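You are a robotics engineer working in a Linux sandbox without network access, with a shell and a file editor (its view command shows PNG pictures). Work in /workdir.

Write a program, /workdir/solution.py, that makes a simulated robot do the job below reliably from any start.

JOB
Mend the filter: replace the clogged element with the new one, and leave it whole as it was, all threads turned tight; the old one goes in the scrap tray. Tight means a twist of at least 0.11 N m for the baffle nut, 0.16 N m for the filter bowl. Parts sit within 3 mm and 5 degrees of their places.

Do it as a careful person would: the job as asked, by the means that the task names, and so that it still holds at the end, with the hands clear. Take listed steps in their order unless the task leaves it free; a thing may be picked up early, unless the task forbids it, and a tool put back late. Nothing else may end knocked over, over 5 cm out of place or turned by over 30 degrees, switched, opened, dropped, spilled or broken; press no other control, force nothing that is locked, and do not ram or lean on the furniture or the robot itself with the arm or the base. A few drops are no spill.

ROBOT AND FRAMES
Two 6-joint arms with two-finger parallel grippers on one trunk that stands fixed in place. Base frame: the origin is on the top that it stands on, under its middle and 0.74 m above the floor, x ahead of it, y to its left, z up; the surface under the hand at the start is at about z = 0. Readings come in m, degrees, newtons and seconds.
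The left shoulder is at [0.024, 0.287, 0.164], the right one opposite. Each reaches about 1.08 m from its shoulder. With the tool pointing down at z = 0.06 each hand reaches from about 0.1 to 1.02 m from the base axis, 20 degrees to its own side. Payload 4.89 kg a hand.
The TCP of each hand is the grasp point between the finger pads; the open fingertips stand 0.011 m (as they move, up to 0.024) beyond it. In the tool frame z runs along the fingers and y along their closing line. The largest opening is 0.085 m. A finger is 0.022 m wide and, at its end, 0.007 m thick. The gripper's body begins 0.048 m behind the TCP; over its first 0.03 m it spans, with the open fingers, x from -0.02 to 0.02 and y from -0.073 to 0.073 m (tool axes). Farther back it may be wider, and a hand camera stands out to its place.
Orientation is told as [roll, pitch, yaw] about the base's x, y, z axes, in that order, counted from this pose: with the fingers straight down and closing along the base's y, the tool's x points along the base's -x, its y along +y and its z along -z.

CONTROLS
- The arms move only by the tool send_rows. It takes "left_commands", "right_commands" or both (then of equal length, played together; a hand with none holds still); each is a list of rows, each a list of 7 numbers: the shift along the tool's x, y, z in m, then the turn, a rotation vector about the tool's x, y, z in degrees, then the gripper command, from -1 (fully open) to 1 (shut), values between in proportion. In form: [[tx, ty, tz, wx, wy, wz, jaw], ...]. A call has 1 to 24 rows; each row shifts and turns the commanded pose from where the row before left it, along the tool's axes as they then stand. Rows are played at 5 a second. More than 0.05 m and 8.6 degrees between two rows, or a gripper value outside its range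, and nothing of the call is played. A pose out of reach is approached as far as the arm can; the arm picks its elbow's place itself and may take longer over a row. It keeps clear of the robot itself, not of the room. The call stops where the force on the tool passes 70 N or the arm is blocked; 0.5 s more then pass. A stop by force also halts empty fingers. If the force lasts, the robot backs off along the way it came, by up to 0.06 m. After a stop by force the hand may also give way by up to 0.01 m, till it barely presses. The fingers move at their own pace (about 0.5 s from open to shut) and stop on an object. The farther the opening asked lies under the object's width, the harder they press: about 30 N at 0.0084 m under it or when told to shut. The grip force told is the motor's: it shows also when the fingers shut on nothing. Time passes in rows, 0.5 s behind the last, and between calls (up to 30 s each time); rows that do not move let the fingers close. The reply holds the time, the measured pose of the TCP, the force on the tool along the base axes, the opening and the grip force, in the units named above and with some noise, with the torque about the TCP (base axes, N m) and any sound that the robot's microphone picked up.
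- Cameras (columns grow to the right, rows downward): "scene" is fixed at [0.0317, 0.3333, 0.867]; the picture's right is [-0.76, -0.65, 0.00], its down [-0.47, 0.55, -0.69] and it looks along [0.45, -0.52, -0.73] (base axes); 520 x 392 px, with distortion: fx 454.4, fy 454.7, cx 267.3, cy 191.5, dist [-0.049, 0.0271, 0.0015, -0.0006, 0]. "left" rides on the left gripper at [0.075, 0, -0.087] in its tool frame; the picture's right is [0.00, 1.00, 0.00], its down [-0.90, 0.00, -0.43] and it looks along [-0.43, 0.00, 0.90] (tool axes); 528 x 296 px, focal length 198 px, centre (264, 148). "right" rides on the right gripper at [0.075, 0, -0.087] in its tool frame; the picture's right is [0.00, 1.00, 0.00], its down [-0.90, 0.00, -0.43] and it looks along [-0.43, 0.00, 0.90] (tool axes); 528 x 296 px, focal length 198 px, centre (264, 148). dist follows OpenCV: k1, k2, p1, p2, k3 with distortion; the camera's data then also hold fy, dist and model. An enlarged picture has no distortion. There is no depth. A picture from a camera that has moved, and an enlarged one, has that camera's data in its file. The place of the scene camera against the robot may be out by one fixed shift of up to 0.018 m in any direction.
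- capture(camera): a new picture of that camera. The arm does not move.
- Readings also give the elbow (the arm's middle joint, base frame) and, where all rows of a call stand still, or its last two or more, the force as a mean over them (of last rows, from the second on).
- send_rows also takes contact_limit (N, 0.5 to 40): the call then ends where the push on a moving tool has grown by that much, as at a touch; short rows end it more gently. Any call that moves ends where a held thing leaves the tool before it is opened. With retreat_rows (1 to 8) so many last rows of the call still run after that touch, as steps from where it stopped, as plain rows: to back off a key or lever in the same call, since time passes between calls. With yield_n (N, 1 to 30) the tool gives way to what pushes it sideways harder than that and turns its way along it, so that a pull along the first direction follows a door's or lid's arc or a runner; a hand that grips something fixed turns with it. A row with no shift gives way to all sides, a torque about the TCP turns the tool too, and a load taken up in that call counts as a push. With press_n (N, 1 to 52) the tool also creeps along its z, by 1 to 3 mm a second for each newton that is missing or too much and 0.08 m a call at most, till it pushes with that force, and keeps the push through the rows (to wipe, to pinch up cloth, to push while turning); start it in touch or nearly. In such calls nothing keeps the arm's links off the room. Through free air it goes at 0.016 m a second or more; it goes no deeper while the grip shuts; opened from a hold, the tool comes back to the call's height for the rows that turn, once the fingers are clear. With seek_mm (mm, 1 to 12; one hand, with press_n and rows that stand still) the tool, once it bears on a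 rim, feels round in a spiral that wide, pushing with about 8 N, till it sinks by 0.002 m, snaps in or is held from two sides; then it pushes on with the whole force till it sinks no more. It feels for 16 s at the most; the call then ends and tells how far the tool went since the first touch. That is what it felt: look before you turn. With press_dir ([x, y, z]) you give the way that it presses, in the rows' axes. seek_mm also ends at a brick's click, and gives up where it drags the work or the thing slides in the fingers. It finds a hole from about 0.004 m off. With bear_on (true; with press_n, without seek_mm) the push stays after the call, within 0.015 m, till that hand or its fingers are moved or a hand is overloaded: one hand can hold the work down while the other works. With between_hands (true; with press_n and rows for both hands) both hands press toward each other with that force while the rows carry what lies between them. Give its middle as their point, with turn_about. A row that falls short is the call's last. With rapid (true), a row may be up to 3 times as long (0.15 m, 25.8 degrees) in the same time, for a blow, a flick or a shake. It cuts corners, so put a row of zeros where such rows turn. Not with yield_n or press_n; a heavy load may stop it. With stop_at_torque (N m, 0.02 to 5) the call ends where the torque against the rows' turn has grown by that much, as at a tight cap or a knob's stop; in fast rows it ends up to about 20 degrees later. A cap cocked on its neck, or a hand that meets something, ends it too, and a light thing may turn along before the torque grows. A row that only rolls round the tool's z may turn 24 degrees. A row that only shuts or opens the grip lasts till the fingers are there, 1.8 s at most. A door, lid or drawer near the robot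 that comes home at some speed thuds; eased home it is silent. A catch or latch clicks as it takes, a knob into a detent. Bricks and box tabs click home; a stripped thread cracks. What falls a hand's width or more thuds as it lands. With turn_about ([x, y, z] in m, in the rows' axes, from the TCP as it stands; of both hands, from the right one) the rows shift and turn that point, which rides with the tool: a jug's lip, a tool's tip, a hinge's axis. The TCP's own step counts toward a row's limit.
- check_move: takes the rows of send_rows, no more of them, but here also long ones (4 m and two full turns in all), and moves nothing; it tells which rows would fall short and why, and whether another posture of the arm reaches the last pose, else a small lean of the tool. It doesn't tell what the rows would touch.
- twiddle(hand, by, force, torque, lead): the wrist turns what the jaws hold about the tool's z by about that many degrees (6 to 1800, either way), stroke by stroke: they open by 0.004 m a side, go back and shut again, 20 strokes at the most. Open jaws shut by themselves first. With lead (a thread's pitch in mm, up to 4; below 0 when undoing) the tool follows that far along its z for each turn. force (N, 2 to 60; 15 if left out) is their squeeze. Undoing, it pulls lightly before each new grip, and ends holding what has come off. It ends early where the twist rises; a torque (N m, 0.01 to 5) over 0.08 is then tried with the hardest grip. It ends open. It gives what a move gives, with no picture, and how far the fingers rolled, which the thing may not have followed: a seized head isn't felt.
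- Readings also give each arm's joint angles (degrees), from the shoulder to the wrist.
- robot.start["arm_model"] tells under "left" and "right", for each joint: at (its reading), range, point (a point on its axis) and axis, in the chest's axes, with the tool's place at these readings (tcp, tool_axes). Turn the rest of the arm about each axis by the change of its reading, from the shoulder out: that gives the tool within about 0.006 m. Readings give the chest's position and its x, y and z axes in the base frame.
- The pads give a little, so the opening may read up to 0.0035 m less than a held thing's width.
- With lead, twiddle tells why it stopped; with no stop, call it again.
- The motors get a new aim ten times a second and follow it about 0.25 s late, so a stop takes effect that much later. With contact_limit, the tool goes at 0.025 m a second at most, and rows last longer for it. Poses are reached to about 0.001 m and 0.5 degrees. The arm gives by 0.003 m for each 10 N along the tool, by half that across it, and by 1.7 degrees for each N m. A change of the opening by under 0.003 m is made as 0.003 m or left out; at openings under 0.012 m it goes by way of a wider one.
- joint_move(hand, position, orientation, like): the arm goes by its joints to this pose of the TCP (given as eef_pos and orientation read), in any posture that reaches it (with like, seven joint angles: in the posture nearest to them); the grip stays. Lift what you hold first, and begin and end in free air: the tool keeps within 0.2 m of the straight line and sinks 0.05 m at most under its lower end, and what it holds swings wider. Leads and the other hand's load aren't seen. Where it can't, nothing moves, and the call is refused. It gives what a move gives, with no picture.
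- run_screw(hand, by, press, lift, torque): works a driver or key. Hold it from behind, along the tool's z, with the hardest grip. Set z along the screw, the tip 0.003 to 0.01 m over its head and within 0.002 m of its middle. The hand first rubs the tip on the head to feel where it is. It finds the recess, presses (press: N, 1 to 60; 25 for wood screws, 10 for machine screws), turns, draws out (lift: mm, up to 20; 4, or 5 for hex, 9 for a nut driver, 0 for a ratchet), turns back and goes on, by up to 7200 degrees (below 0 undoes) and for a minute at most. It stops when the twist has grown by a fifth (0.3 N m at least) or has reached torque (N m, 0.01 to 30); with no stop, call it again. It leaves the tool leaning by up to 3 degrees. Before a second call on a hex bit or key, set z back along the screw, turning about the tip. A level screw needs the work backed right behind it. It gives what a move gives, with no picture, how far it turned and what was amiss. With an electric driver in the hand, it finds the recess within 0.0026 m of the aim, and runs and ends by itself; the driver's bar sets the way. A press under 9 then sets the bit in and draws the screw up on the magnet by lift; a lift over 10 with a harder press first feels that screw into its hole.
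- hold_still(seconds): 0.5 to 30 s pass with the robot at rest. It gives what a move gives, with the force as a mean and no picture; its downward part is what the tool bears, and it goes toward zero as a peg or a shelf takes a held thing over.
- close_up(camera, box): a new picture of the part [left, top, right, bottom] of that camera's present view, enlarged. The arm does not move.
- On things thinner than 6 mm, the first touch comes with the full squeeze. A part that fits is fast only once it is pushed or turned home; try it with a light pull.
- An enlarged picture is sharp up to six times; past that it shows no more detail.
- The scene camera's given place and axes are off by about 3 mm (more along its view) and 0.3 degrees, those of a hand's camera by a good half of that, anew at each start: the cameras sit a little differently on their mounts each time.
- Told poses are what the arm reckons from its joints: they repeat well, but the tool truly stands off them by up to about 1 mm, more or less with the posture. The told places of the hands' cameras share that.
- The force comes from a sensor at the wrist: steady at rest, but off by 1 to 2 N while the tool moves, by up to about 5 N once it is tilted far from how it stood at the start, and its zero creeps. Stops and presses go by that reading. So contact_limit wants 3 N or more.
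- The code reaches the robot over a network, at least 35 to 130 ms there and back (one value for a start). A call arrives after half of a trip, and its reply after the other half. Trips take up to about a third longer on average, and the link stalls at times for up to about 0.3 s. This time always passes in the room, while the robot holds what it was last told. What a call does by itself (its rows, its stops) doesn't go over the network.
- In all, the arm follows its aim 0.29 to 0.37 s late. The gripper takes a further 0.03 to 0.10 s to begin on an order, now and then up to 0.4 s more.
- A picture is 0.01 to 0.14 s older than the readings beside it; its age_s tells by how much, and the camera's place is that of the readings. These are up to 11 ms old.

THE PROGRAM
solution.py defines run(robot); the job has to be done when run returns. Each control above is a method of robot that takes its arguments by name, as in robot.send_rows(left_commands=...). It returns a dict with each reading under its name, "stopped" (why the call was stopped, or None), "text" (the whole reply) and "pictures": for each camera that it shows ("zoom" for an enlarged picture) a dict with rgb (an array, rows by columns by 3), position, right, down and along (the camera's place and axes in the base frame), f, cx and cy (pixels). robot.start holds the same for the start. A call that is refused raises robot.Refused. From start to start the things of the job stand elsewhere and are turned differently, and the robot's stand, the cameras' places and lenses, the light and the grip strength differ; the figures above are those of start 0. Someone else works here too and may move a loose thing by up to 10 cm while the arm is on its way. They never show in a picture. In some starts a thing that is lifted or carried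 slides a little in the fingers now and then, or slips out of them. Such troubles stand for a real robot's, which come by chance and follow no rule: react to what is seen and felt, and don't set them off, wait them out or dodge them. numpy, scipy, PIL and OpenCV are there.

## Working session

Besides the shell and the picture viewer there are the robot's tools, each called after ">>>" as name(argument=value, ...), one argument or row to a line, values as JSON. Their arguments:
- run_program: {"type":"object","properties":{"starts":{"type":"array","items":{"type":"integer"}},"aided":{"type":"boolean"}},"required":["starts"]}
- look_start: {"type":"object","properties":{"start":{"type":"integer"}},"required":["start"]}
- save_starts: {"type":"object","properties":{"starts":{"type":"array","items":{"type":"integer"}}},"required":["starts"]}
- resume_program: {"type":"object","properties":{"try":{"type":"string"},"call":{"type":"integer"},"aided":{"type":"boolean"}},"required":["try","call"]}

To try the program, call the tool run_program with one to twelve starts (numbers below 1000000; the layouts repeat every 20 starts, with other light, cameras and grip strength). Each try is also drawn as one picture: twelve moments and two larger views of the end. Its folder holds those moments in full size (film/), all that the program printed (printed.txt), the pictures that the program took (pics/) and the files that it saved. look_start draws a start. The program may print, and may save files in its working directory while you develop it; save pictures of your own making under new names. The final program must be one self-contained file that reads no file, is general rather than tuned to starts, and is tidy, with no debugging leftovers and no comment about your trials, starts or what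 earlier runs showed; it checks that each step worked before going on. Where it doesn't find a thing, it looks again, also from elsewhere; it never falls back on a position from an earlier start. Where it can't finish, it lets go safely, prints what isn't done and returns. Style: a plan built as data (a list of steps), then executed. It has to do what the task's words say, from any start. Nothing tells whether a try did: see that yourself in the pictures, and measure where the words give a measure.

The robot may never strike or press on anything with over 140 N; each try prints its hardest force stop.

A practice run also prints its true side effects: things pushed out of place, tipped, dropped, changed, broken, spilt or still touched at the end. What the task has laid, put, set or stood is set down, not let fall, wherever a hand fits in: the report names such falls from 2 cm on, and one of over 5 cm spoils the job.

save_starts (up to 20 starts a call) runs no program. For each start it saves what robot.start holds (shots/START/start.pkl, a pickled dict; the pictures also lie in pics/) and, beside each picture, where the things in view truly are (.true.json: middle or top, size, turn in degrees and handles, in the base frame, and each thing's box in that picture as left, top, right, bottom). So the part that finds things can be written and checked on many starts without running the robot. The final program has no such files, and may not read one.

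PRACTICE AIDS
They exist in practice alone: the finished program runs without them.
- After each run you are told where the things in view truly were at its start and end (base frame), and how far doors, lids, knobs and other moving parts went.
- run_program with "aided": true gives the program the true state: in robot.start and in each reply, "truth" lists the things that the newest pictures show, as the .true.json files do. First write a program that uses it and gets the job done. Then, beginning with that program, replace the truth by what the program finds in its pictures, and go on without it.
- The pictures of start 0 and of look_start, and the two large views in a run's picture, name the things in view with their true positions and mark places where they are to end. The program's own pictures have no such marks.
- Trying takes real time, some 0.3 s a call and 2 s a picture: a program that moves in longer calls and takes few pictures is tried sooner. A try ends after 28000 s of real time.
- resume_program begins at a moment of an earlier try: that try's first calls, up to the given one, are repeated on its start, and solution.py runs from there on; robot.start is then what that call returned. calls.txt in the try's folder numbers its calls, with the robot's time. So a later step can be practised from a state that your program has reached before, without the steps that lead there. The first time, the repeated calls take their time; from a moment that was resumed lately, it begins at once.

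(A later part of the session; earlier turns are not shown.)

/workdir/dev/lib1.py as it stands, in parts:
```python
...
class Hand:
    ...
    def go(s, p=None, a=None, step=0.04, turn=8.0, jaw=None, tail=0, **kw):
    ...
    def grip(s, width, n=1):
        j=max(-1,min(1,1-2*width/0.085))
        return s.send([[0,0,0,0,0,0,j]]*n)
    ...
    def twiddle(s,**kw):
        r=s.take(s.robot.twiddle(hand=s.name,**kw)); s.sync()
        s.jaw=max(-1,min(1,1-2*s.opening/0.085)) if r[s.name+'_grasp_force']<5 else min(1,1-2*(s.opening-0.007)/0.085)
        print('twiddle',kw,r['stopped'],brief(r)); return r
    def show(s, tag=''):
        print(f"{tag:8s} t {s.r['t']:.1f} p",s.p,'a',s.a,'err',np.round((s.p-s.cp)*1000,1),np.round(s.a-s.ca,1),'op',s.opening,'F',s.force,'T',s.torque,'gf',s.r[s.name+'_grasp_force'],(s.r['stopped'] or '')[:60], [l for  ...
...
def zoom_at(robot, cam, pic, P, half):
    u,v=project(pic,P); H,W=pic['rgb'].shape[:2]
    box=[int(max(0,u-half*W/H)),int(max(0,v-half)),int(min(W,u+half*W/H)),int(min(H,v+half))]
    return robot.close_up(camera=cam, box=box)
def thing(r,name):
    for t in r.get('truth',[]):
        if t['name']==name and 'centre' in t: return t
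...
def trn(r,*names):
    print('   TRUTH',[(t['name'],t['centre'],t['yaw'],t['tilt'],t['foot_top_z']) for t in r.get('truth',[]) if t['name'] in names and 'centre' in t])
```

>>> resume_program(
  try="006_start12",
  call=81,
  aided=true,
)

```text
start 12: the program ran to its end; ended at 371 s after 239 calls; force stops 0; side effects: none; picture: runs/009_start12/film.png
truly, at the start (base frame, m): new element middle [0.235, -0.092, 0.018], turned 55.0 degrees; filter bowl middle [0.348, 0.0, 0.081], turned -90.0 degrees; bowl guard middle [0.348, 0.0, 0.065], turned -90.0 degrees; scrap tray top [0.259, 0.171, 0.004], turned -102.0 degrees; filter leaflet middle [0.577, 0.102, 0.133], turned -89.0 degrees; pallet leaflet middle [0.627, -0.45, 0.133], turned -90.0 degrees; pallet plate middle [0.318, -0.25, 0.022], turned -86.0 degrees
truly, at the end (base frame, m): new element middle [0.235, -0.092, 0.018], turned 55.0 degrees; baffle nut middle [0.348, 0.0, 0.088], turned -95.0 degrees; filter bowl middle [0.159, -0.039, 0.045], turned 102.0 degrees; bowl guard middle [0.221, 0.03, 0.029], turned -90.0 degrees; clogged element middle [0.348, 0.0, 0.063], turned -90.0 degrees; scrap tray top [0.259, 0.171, 0.004], turned -102.0 degrees; scrap tray middle [0.259, 0.171, 0.015], turned -102.0 degrees; filter leaflet middle [0.577, 0.102, 0.133], turned -89.0 degrees; pallet plate middle [0.318, -0.25, 0.022], turned -86.0 degrees; pallet foot middle [0.248, -0.41, 0.021], turned -90.0 degrees

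19 30.0 29.8 -0.02 (-0.005, [0.0, -0.01]) (-61.0, [0.081, 0.096]) 0.024 None
20 31.5 31.4 -0.03 (-0.025, [-0.03, -0.02]) (-59.0, [0.081, 0.096]) 0.024 None
21 33.0 33.0 -0.02 (-0.01, [-0.01, -0.01]) (-58.0, [0.081, 0.096]) 0.024 None
0 31.5 31.4 0.0 (-0.005, [0.0, -0.01]) (-59.0, [0.081, 0.096]) 0.024 None
1 30.0 29.8 0.01 (0.005, [0.0, 0.01]) (-61.0, [0.081, 0.096]) 0.024 None
2 28.5 28.4 0.03 (0.02, [0.02, 0.02]) (-62.0, [0.081, 0.096]) 0.024 None
3 27.0 26.9 0.03 (0.01, [0.01, 0.01]) (-64.0, [0.081, 0.096]) 0.024 None
4 25.5 25.4 0.0 (0.005, [0.01, 0.0]) (-65.0, [0.081, 0.096]) 0.024 None
5 24.0 23.8 0.01 (0.0, [0.0, 0.0]) (-67.0, [0.081, 0.096]) 0.024 None
6 22.5 22.2 0.02 (0.01, [0.01, 0.01]) (-68.0, [0.081, 0.096]) 0.024 None
7 21.0 20.8 0.02 (0.02, [0.03, 0.01]) (-70.0, [0.081, 0.096]) 0.024 None
8 19.5 19.3 0.03 (0.035, [0.03, 0.04]) (-71.0, [0.081, 0.096]) 0.024 None
9 18.0 18.0 0.03 (0.025, [0.03, 0.02]) (-73.0, [0.081, 0.096]) 0.024 None
10 16.5 16.5 0.03 (0.015, [0.02, 0.01]) (-74.0, [0.081, 0.096]) 0.024 None
11 15.0 15.0 0.04 (0.04, [0.04, 0.04]) (-76.0, [0.081, 0.096]) 0.024 None
12 13.5 13.5 0.06 (0.025, [0.02, 0.03]) (-77.0, [0.081, 0.096]) 0.024 None
13 12.0 12.0 0.05 (0.04, [0.04, 0.04]) (-79.0, [0.081, 0.096]) 0.024 None
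14 10.5 10.6 0.07 (0.015, [0.04, -0.01]) (-80.0, [0.081, 0.096]) 0.024 None
15 9.0 9.0 0.06 (0.0, [0.02, -0.02]) (-82.0, [0.081, 0.096]) 0.024 None
16 7.5 7.6 0.08 (0.055, [0.05, 0.06]) (-83.0, [0.081, 0.096]) 0.024 None
17 6.0 6.0 0.06 (0.03, [0.03, 0.03]) (-85.0, [0.081, 0.096]) 0.024 None
18 4.5 4.6 0.13 (0.07, [0.05, 0.09]) (-86.0, [0.081, 0.096]) 0.024 None
19 3.0 3.2 0.07 (0.09, [0.11, 0.07]) (-87.0, [0.081, 0.096]) 0.024 None
20 1.5 1.7 0.15 (0.035, [0.06, 0.01]) (-89.0, [0.081, 0.096]) 0.024 None
21 0.0 0.2 0.17 (0.115, [0.15, 0.08]) (-90.0, [0.081, 0.096]) 0.024 None
22 -1.5 -1.3 0.17 (0.09, [0.11, 0.07]) (-91.0, [0.081, 0.096]) 0.024 None
23 -3.0 -2.7 0.23 (0.12, [0.16, 0.08]) (-93.0, [0.081, 0.096]) 0.024 None
24 -4.5 -4.3 0.24 (0.05, [0.08, 0.02]) (-94.0, [0.081, 0.096]) 0.024 None
25 -6.0 -5.8 0.22 (0.065, [0.06, 0.07]) (-94.0, [0.081, 0.096]) 0.024 None
26 -7.5 -7.2 0.22 (0.055, [0.08, 0.03]) (-94.0, [0.081, 0.096]) 0.024 None
27 -9.0 -8.7 0.19 (0.025, [0.05, 0.0]) (-95.0, [0.081, 0.096]) 0.024 None
28 -10.5 -10.2 0.2 (0.06, [0.05, 0.07]) (-95.0, [0.081, 0.096]) 0.024 None
29 -12.0 -11.7 0.15 (0.04, [0.03, 0.05]) (-95.0, [0.081, 0.096]) 0.0237 None
(-0.002, [-0.01, 0.0, 0.0, 0.0]) (-95.0, [0.081, 0.096])
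```

>>> resume_program(
  try="008_start12",
  call=330,
  aided=true,
)

```text
start 12: the program ran to its end; ended at 930 s after 239 calls; force stops 0; side effects: none; picture: runs/010_start12/film.png
truly, at the start (base frame, m): new element middle [0.235, -0.092, 0.018], turned 55.0 degrees; filter bowl middle [0.348, 0.0, 0.081], turned -90.0 degrees; bowl guard middle [0.348, 0.0, 0.065], turned -90.0 degrees; scrap tray top [0.259, 0.171, 0.004], turned -102.0 degrees; filter leaflet middle [0.577, 0.102, 0.133], turned -89.0 degrees; pallet leaflet middle [0.627, -0.45, 0.133], turned -90.0 degrees; pallet plate middle [0.318, -0.25, 0.022], turned -86.0 degrees
truly, at the end (base frame, m): new element middle [0.348, 0.0, 0.063], turned 43.0 degrees; baffle nut middle [0.348, 0.0, 0.088], turned 73.0 degrees; filter bowl middle [0.159, -0.039, 0.045], turned 102.0 degrees; bowl guard middle [0.221, 0.03, 0.029], turned -90.0 degrees; clogged element middle [0.258, 0.17, 0.022], turned -90.0 degrees; scrap tray top [0.259, 0.171, 0.004], turned -102.0 degrees; scrap tray middle [0.259, 0.171, 0.015], turned -102.0 degrees; filter leaflet middle [0.577, 0.102, 0.133], turned -89.0 degrees; pallet plate middle [0.318, -0.25, 0.022], turned -86.0 degrees; pallet foot middle [0.248, -0.41, 0.021], turned -90.0 degrees
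0.096]) 0.0237 None
19 21.7 21.5 -0.07 (-0.04, [-0.05, -0.03]) (93.0, [0.081, 0.096]) 0.0237 None
20 23.2 23.1 -0.03 (-0.01, [-0.03, 0.01]) (95.0, [0.081, 0.096]) 0.0237 None
21 24.7 24.6 0.03 (0.015, [0.04, -0.01]) (96.0, [0.081, 0.096]) 0.0237 None
0 23.2 23.5 0.04 (0.005, [-0.01, 0.02]) (95.0, [0.081, 0.096]) 0.0237 None
1 21.7 22.0 0.05 (0.025, [0.04, 0.01]) (94.0, [0.081, 0.096]) 0.023 None
2 20.2 20.5 0.08 (0.025, [0.05, 0.0]) (93.0, [0.081, 0.096]) 0.023 None
3 18.7 19.0 0.08 (0.025, [0.05, 0.0]) (91.0, [0.081, 0.096]) 0.023 None
4 17.2 17.5 0.09 (-0.01, [-0.02, 0.0]) (90.0, [0.081, 0.096]) 0.023 None
5 15.7 16.0 0.12 (0.02, [0.06, -0.02]) (89.0, [0.081, 0.096]) 0.023 None
6 14.2 14.5 0.07 (0.055, [0.02, 0.09]) (88.0, [0.081, 0.096]) 0.023 None
7 12.7 13.1 0.15 (0.1, [0.12, 0.08]) (86.0, [0.081, 0.096]) 0.023 None
8 11.2 11.5 0.18 (0.065, [0.09, 0.04]) (85.0, [0.081, 0.096]) 0.023 None
9 9.7 10.2 0.22 (0.06, [0.1, 0.02]) (84.0, [0.081, 0.096]) 0.023 None
10 8.2 8.8 0.24 (0.1, [0.11, 0.09]) (83.0, [0.081, 0.096]) 0.023 None
11 6.7 7.4 0.24 (0.095, [0.11, 0.08]) (82.0, [0.081, 0.096]) 0.023 None
12 5.2 5.7 0.27 (0.11, [0.14, 0.08]) (81.0, [0.081, 0.096]) 0.023 None
13 3.7 4.3 0.23 (0.14, [0.2, 0.08]) (80.0, [0.081, 0.096]) 0.023 None
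14 2.2 3.0 0.32 (0.22, [0.25, 0.19]) (79.0, [0.081, 0.096]) 0.023 None
15 0.7 1.5 0.33 (0.11, [0.13, 0.09]) (78.0, [0.081, 0.096]) 0.023 None
16 -0.8 0.0 0.35 (0.22, [0.24, 0.2]) (77.0, [0.081, 0.096]) 0.023 None
17 -2.3 -1.5 0.37 (0.19, [0.27, 0.11]) (76.0, [0.081, 0.096]) 0.0237 None
18 -3.8 -2.9 0.34 (0.225, [0.27, 0.18]) (76.0, [0.081, 0.096]) 0.0237 None
19 -5.3 -4.4 0.39 (0.18, [0.23, 0.13]) (75.0, [0.081, 0.096]) 0.0237 None
20 -6.8 -5.9 0.37 (0.175, [0.24, 0.11]) (74.0, [0.081, 0.096]) 0.0237 None
21 -8.3 -7.4 0.33 (0.13, [0.17, 0.09]) (74.0, [0.081, 0.096]) 0.0237 None
22 -9.8 -9.2 0.29 (0.145, [0.14, 0.15]) (74.0, [0.081, 0.096]) 0.0237 None
23 -11.3 -10.6 0.3 (0.13, [0.15, 0.11]) (74.0, [0.081, 0.096]) 0.024 None
24 -12.8 -12.1 0.27 (0.14, [0.2, 0.08]) (74.0, [0.081, 0.096]) 0.024 None
25 -14.3 -13.5 0.25 (0.105, [0.1, 0.11]) (74.0, [0.081, 0.096]) 0.024 None
26 -15.8 -15.1 0.26 (0.13, [0.13, 0.13]) (73.0, [0.081, 0.096]) 0.024 None
27 -17.3 -16.5 0.26 (0.115, [0.19, 0.04]) (73.0, [0.081, 0.096]) 0.024 None
28 -18.8 -18.4 0.24 (0.08, [0.1, 0.06]) (73.0, [0.081, 0.096]) 0.024 None
29 -20.3 -19.9 0.23 (0.115, [0.08, 0.15]) (73.0, [0.081, 0.096]) 0.024 None
(0.025, [0.02, 0.03, 0.03, 0.02]) (73.0, [0.081, 0.096])
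```

```bash
cd /workdir; cat > dev/e9.py <<'EOF'
def run(robot):
    h=Hand(robot,'right')
    def snap(P=None,half=50,n='filter bowl'):
        r=robot.capture(camera='right'); pic=r['pictures']['right']
        if P is not None: r=zoom_at(robot,'right',pic,P,half)
        trn(r,n)
    def fine(p,a=None):
        p=np.array(p,float); h.go(p,a)
        for i in range(4):
            e=p-h.p
            if np.hypot(e[0],e[1])<0.0004: break
            h.go(h.cp+[e[0],e[1],0.001*(-1)**i])
    def yaw():
        t=thing(robot.capture(camera='right'),'filter bowl'); return t['yaw'], t['foot_top_z']
    F=np.array([0.348,0,0]); B=np.array([0.159,-0.039,0])
    h.go(F+[0,0,0.15],0); h.grip(0.08); h.go(B+[0,0,0.15],0); fine(B+[0,0,0.055],0)
    h.grip(0.0); h.show('grip'); snap(h.p,100)
    h.go(B+[0,0,0.17]); fine(F+[0,0,0.165],0); h.show(); snap(h.p,100)
    h.go(h.cp+[0,0,-0.075],step=0.003,contact_limit=5); h.show('touch'); snap(h.p,100)
    for i in range(4):
        r=h.twiddle(by=1800,force=15,lead=2,torque=0.22); h.show()
        snap(F+[0,0,0.07],70)
        if r['stopped']: break
    h.go(h.cp,[0,0,h.ca[2]])
    h.grip(0.0); h.show('grip')
    for i in range(24):
        h.go(h.cp,h.ca+[0,0,-2]); t0=h.torque[2]; print(i,round(h.ca[2],1),h.a[2],t0,yaw(),h.opening,h.r['stopped'],[l for l in h.r['text'].split('\n') if 'sound' in l])
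    h.grip(0.07)
EOF
cat dev/lib1.py dev/e9.py > solution.py
```

```text
(no output)
```

>>> resume_program(
  try="007_start12",
  call=174,
  aided=true,
)

```text
start 12: the program ran to its end; ended at 732 s after 73 calls; force stops 0; side effects: none; picture: runs/011_start12/film.png
truly, at the start (base frame, m): new element middle [0.235, -0.092, 0.018], turned 55.0 degrees; filter bowl middle [0.348, 0.0, 0.081], turned -90.0 degrees; bowl guard middle [0.348, 0.0, 0.065], turned -90.0 degrees; scrap tray top [0.259, 0.171, 0.004], turned -102.0 degrees; filter leaflet middle [0.577, 0.102, 0.133], turned -89.0 degrees; pallet leaflet middle [0.627, -0.45, 0.133], turned -90.0 degrees; pallet plate middle [0.318, -0.25, 0.022], turned -86.0 degrees
truly, at the end (base frame, m): new element middle [0.348, 0.0, 0.063], turned 43.0 degrees; filter bowl middle [0.348, 0.0, 0.081], turned 103.0 degrees; bowl guard middle [0.221, 0.03, 0.029], turned -90.0 degrees; clogged element middle [0.258, 0.17, 0.022], turned -90.0 degrees; scrap tray top [0.259, 0.171, 0.004], turned -102.0 degrees; scrap tray middle [0.259, 0.171, 0.015], turned -102.0 degrees; filter leaflet middle [0.577, 0.102, 0.133], turned -89.0 degrees; pallet plate middle [0.318, -0.25, 0.022], turned -86.0 degrees; pallet foot middle [0.248, -0.41, 0.021], turned -90.0 degrees
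5   -0.5 -109.9] err [0. 0. 0.] [0. 0. 0.] op 0.0707 F [-0.1  0.3  1. ] T [-0.04 -0.01  0.02] gf 0.0  
   TRUTH [('filter bowl', [0.348, 0.0, 0.081], 175.0, 0, [0.037, 0.126])]
twiddle {'by': 1800, 'force': 15, 'lead': 2, 'torque': 0.22} the twist at the wrist rose to the torque asked for ['t: 705.0', 'right_eef_pos: [0.348, 0.0002, 0.0943]', 'right_orientation: [-0.4, 0.7, 67.7]', 'right_force: [0.2, 0.2, 0.4]', 'right_mean force: [0.31, 0.45, 0.53]', 'right_wrist_torque: [-0.03, 0.03, 0.01]', 'right_opening: 0.0707', 'right_grasp_force: 0.1', 'right_joint angles: [40.7, 11.7, 0.0, 116.6, 127.9, 90.7, -27.0]', 'fingers rolled: 38.0', 'strokes: 2', 'stopped: the twist at the wrist rose to the torque asked for']
         t 705.0 p [0.348  0.0002 0.0943] a [-0.4  0.7 67.7] err [0. 0. 0.] [0. 0. 0.] op 0.0707 F [0.2 0.2 0.4] T [-0.03  0.03  0.01] gf 0.1 the twist at the wrist rose to the torque asked for 
   TRUTH [('filter bowl', [0.348, 0.0, 0.081], 112.0, 0, [0.036, 0.125])]
grip     t 707.7 p [0.3479 0.0002 0.0947] a [-0.2 -0.2 67.7] err [-0.1  0.   0.4] [-0.2 -0.2  0. ] op 0.0477 F [0.2 0.2 0.4] T [-0.05  0.04  0.01] gf 24.4  
0 65.7 66.2 0.28 (111.0, [0.036, 0.125]) 0.0477 None []
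1 63.7 64.5 0.31 (109.0, [0.036, 0.125]) 0.0477 None []
2 61.7 62.3 0.31 (107.0, [0.036, 0.125]) 0.0477 None []
3 59.7 60.3 0.3 (105.0, [0.036, 0.125]) 0.0477 None []
4 57.7 58.6 0.55 (103.0, [0.036, 0.125]) 0.0477 None []
5 55.7 57.5 0.94 (103.0, [0.036, 0.125]) 0.0477 None []
6 53.7 55.3 0.85 (103.0, [0.036, 0.125]) 0.048 None []
7 51.7 53.1 0.74 (103.0, [0.036, 0.125]) 0.0483 None []
8 49.7 51.1 0.76 (103.0, [0.036, 0.125]) 0.0483 None []
9 47.7 49.2 0.61 (103.0, [0.036, 0.125]) 0.0486 None []
10 45.7 47.0 0.69 (103.0, [0.036, 0.125]) 0.0486 None []
11 43.7 45.0 0.63 (103.0, [0.036, 0.125]) 0.0486 None []
12 41.7 42.8 0.58 (103.0, [0.036, 0.125]) 0.0486 None []
13 39.7 40.5 0.5 (103.0, [0.036, 0.125]) 0.0486 None []
14 37.7 38.8 0.48 (103.0, [0.036, 0.125]) 0.0486 None []
15 35.7 36.4 0.46 (103.0, [0.036, 0.125]) 0.0483 None []
16 33.7 34.5 0.39 (103.0, [0.036, 0.125]) 0.0483 None []
17 31.7 32.5 0.34 (103.0, [0.036, 0.125]) 0.048 None []
18 29.7 30.5 0.37 (103.0, [0.036, 0.125]) 0.0477 None []
19 27.7 28.9 0.52 (103.0, [0.036, 0.125]) 0.0477 None []
20 25.7 27.3 0.92 (103.0, [0.036, 0.125]) 0.0477 None []
21 23.7 25.3 0.86 (103.0, [0.036, 0.125]) 0.048 None []
22 21.7 23.1 0.81 (103.0, [0.036, 0.125]) 0.0483 None []
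23 19.7 20.8 0.77 (103.0, [0.036, 0.125]) 0.0483 None []
```

```bash
cd /workdir; cut -c1-500 runs/011_start12/printed.txt | head -22
```

```text
grip     t 606.6 p [ 0.1594 -0.0389  0.0551] a [-0.1  0.   0.2] err [-0.2  0.8  0.1] [-0.1  0.   0.2] op 0.048 F [ 0.3 -0.3  0.3] T [0.05 0.05 0.02] gf 24.2  
   TRUTH [('filter bowl', [0.159, -0.039, 0.045], 102.0, 0, [0.0, 0.089])]
         t 609.7 p [ 0.3481 -0.0002  0.1645] a [-0.1  0.1  0.1] err [ 0.1 -0.2 -0.5] [-0.1  0.1  0.1] op 0.0477 F [-0.4  0.4 -0.1] T [-0.04 -0.04  0.01] gf 23.6  
   TRUTH [('filter bowl', [0.347, 0.0, 0.153], 104.0, 1, [0.108, 0.198])]
touch    t 615.2 p [ 0.3487 -0.0001  0.0986] a [-0.1  0.1  0.1] err [0. 0. 0.] [0. 0. 0.] op 0.0474 F [0.9 0.3 1. ] T [-0.03  0.05  0.02] gf 23.9 stopped in row 24 (right hand): the force on the tool change 
   TRUTH [('filter bowl', [0.348, 0.0, 0.087], 105.0, 0, [0.042, 0.131])]
twiddle {'by': 1800, 'force': 15, 'lead': 2, 'torque': 0.22} None ['t: 680.6', 'right_eef_pos: [0.3478, -0.0002, 0.0939]', 'right_orientation: [0.5, -0.5, -109.9]', 'right_force: [-0.1, 0.3, 1.0]', 'right_mean force: [-0.06, 0.33, 0.91]', 'right_wrist_torque: [-0.04, -0.01, 0.02]', 'right_opening: 0.0707', 'right_grasp_force: 0.0', 'right_joint angles: [40.6, 11.6, 0.0, 116.8, 128.2, 90.6, 150.5]', 'fingers rolled: 1010.0', 'strokes: 7']
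         t 680.6 p [ 0.3478 -0.0002  0.0939] a [   0.5   -0.5 -109.9] err [0. 0. 0.] [0. 0. 0.] op 0.0707 F [-0.1  0.3  1. ] T [-0.04 -0.01  0.02] gf 0.0  
   TRUTH [('filter bowl', [0.348, 0.0, 0.081], 175.0, 0, [0.037, 0.126])]
twiddle {'by': 1800, 'force': 15, 'lead': 2, 'torque': 0.22} the twist at the wrist rose to the torque asked for ['t: 705.0', 'right_eef_pos: [0.348, 0.0002, 0.0943]', 'right_orientation: [-0.4, 0.7, 67.7]', 'right_force: [0.2, 0.2, 0.4]', 'right_mean force: [0.31, 0.45, 0.53]', 'right_wrist_torque: [-0.03, 0.03, 0.01]', 'right_opening: 0.0707', 'right_grasp_force: 0.1', 'right_joint angles: [40.7, 11.7, 0.0, 116.6, 127.9, 90.7, -27.0]', 'fingers rolled: 38.0', 'strokes: 2', 'stopped: the twist 
         t 705.0 p [0.348  0.0002 0.0943] a [-0.4  0.7 67.7] err [0. 0. 0.] [0. 0. 0.] op 0.0707 F [0.2 0.2 0.4] T [-0.03  0.03  0.01] gf 0.1 the twist at the wrist rose to the torque asked for 
   TRUTH [('filter bowl', [0.348, 0.0, 0.081], 112.0, 0, [0.036, 0.125])]
grip     t 707.7 p [0.3479 0.0002 0.0947] a [-0.2 -0.2 67.7] err [-0.1  0.   0.4] [-0.2 -0.2  0. ] op 0.0477 F [0.2 0.2 0.4] T [-0.05  0.04  0.01] gf 24.4  
0 65.7 66.2 0.28 (111.0, [0.036, 0.125]) 0.0477 None []
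1 63.7 64.5 0.31 (109.0, [0.036, 0.125]) 0.0477 None []
2 61.7 62.3 0.31 (107.0, [0.036, 0.125]) 0.0477 None []
3 59.7 60.3 0.3 (105.0, [0.036, 0.125]) 0.0477 None []
4 57.7 58.6 0.55 (103.0, [0.036, 0.125]) 0.0477 None []
5 55.7 57.5 0.94 (103.0, [0.036, 0.125]) 0.0477 None []
6 53.7 55.3 0.85 (103.0, [0.036, 0.125]) 0.048 None []
7 51.7 53.1 0.74 (103.0, [0.036, 0.125]) 0.0483 None []
8 49.7 51.1 0.76 (103.0, [0.036, 0.125]) 0.0483 None []
```

```bash
cd /workdir; cat > dev/e10.py <<'EOF'
import json
def run(robot):
    h=Hand(robot,'right'); l=Hand(robot,'left')
    known={}; log=[]
    def snap(tag,P=None,half=50,n=None):
        r=robot.capture(camera='right'); pic=r['pictures']['right']
        for t in r['truth']:
            if 'centre' in t: known[t['name']]=t
        e=dict(tag=tag,pic=pic,truth=r['truth'],p=h.p,a=h.a,opening=h.opening)
        if P is not None: e['zoom']=zoom_at(robot,'right',pic,P,half)['pictures']['zoom']
        log.append(e)
        if n:
            t=thing(r,n)
            print(tag,h.r['t'],'op',h.opening,'rel',None if t is None else (np.round((np.array(t['centre'])-h.p)*1000,1),t['tilt'],t['yaw'],t['centre']))
    def go(*a,**k):
        r=h.go(*a,**k)
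        if r['stopped'] and 'changed by' not in r['stopped']: print('   STOP',r['stopped'],h.p)
        s=[l for l in r['text'].split('\n') if 'sound' in l or 'short' in l]
        if s: print('   ',s)
    l.go([l.p[0],l.p[1],0.42],0); l.go([0.45,0.47,0.42],0)
    go([h.p[0],h.p[1],0.38],0); go([0.4,-0.15,0.38],0); snap('s0')
    go([0.33,-0.1,0.30],0); snap('s1')
    go([0.21,-0.1,0.30],0); snap('s2')
    go([0.22,0.08,0.30],0); snap('s3')
    go([0.33,0.08,0.30],0); snap('s4')
    F=np.array(known['filter bowl']['centre'])*[1,1,0]
    for y in (0,90,180,-90,0):
        go(F+[0,0,0.16],y); snap('F',F+[0,0,0.07],65)
    for k in range(2):
        go(F+[0,0,0.084],0,step=0.01,contact_limit=8); h.grip(0.0); snap('g grip',n='bowl guard')
        go(F+[0,0,0.19],step=0.01); snap('g lift',n='bowl guard')
        if h.opening<0.05: break
        go(F+[-0.1,0.05,0.19]); snap('g carry',n='bowl guard')
        if h.opening<0.05: break
        go(F+[0,0,0.19]); snap('g back',n='bowl guard')
        if h.opening<0.05: break
        go(F+[0,0,0.08],step=0.004,contact_limit=6); snap('g set',n='bowl guard'); h.grip(0.085); go(F+[0,0,0.16])
    h.grip(0.085); go(h.cp*[1,1,0]+[0,0,0.2]); snap('g end',n='bowl guard')
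    for k in range(3):
        E=np.array(known['new element']['centre'])*[1,1,0]
        d=F-E; y=np.degrees(np.arctan2(d[1],d[0])); y=y if y>-120 else y+360
        go(E+[0,0,0.2],y); snap('e over',E+[0,0,0.02],30,n='new element')
        E=np.array(known['new element']['centre'])*[1,1,0]
        if known['new element']['tilt']>10 and known['new element']['tilt']<170: break
        h.grip(0.05); go(E+[0,0,0.2]);go(E+[0,0,0.1]); snap('e near',E+[0,0,0.02],45,n='new element')
        go(E+[0,0,0.04],step=0.005,contact_limit=6); h.grip(0.0); snap('e grip',n='new element')
        go(E+[0,0,0.18],step=0.02); snap('e lift',n='new element')
        if h.opening>0.02:
            go(F+[0,0,0.18]); snap('e carry',n='new element')
        if h.opening>0.02:
            go(E+[0,0,0.18]); go(E+[0,0,0.06]); go(E+[0,0,0.03],step=0.003,contact_limit=4); snap('e set',n='new element')
        h.grip(0.05); go(h.cp*[1,1,0]+[0,0,0.2]); h.grip(0.085); snap('e end',n='new element')
    pickle.dump(log,open('log.pkl','wb'))
EOF
cat dev/lib1.py dev/e10.py > solution.py
```

```text
(no output)
```

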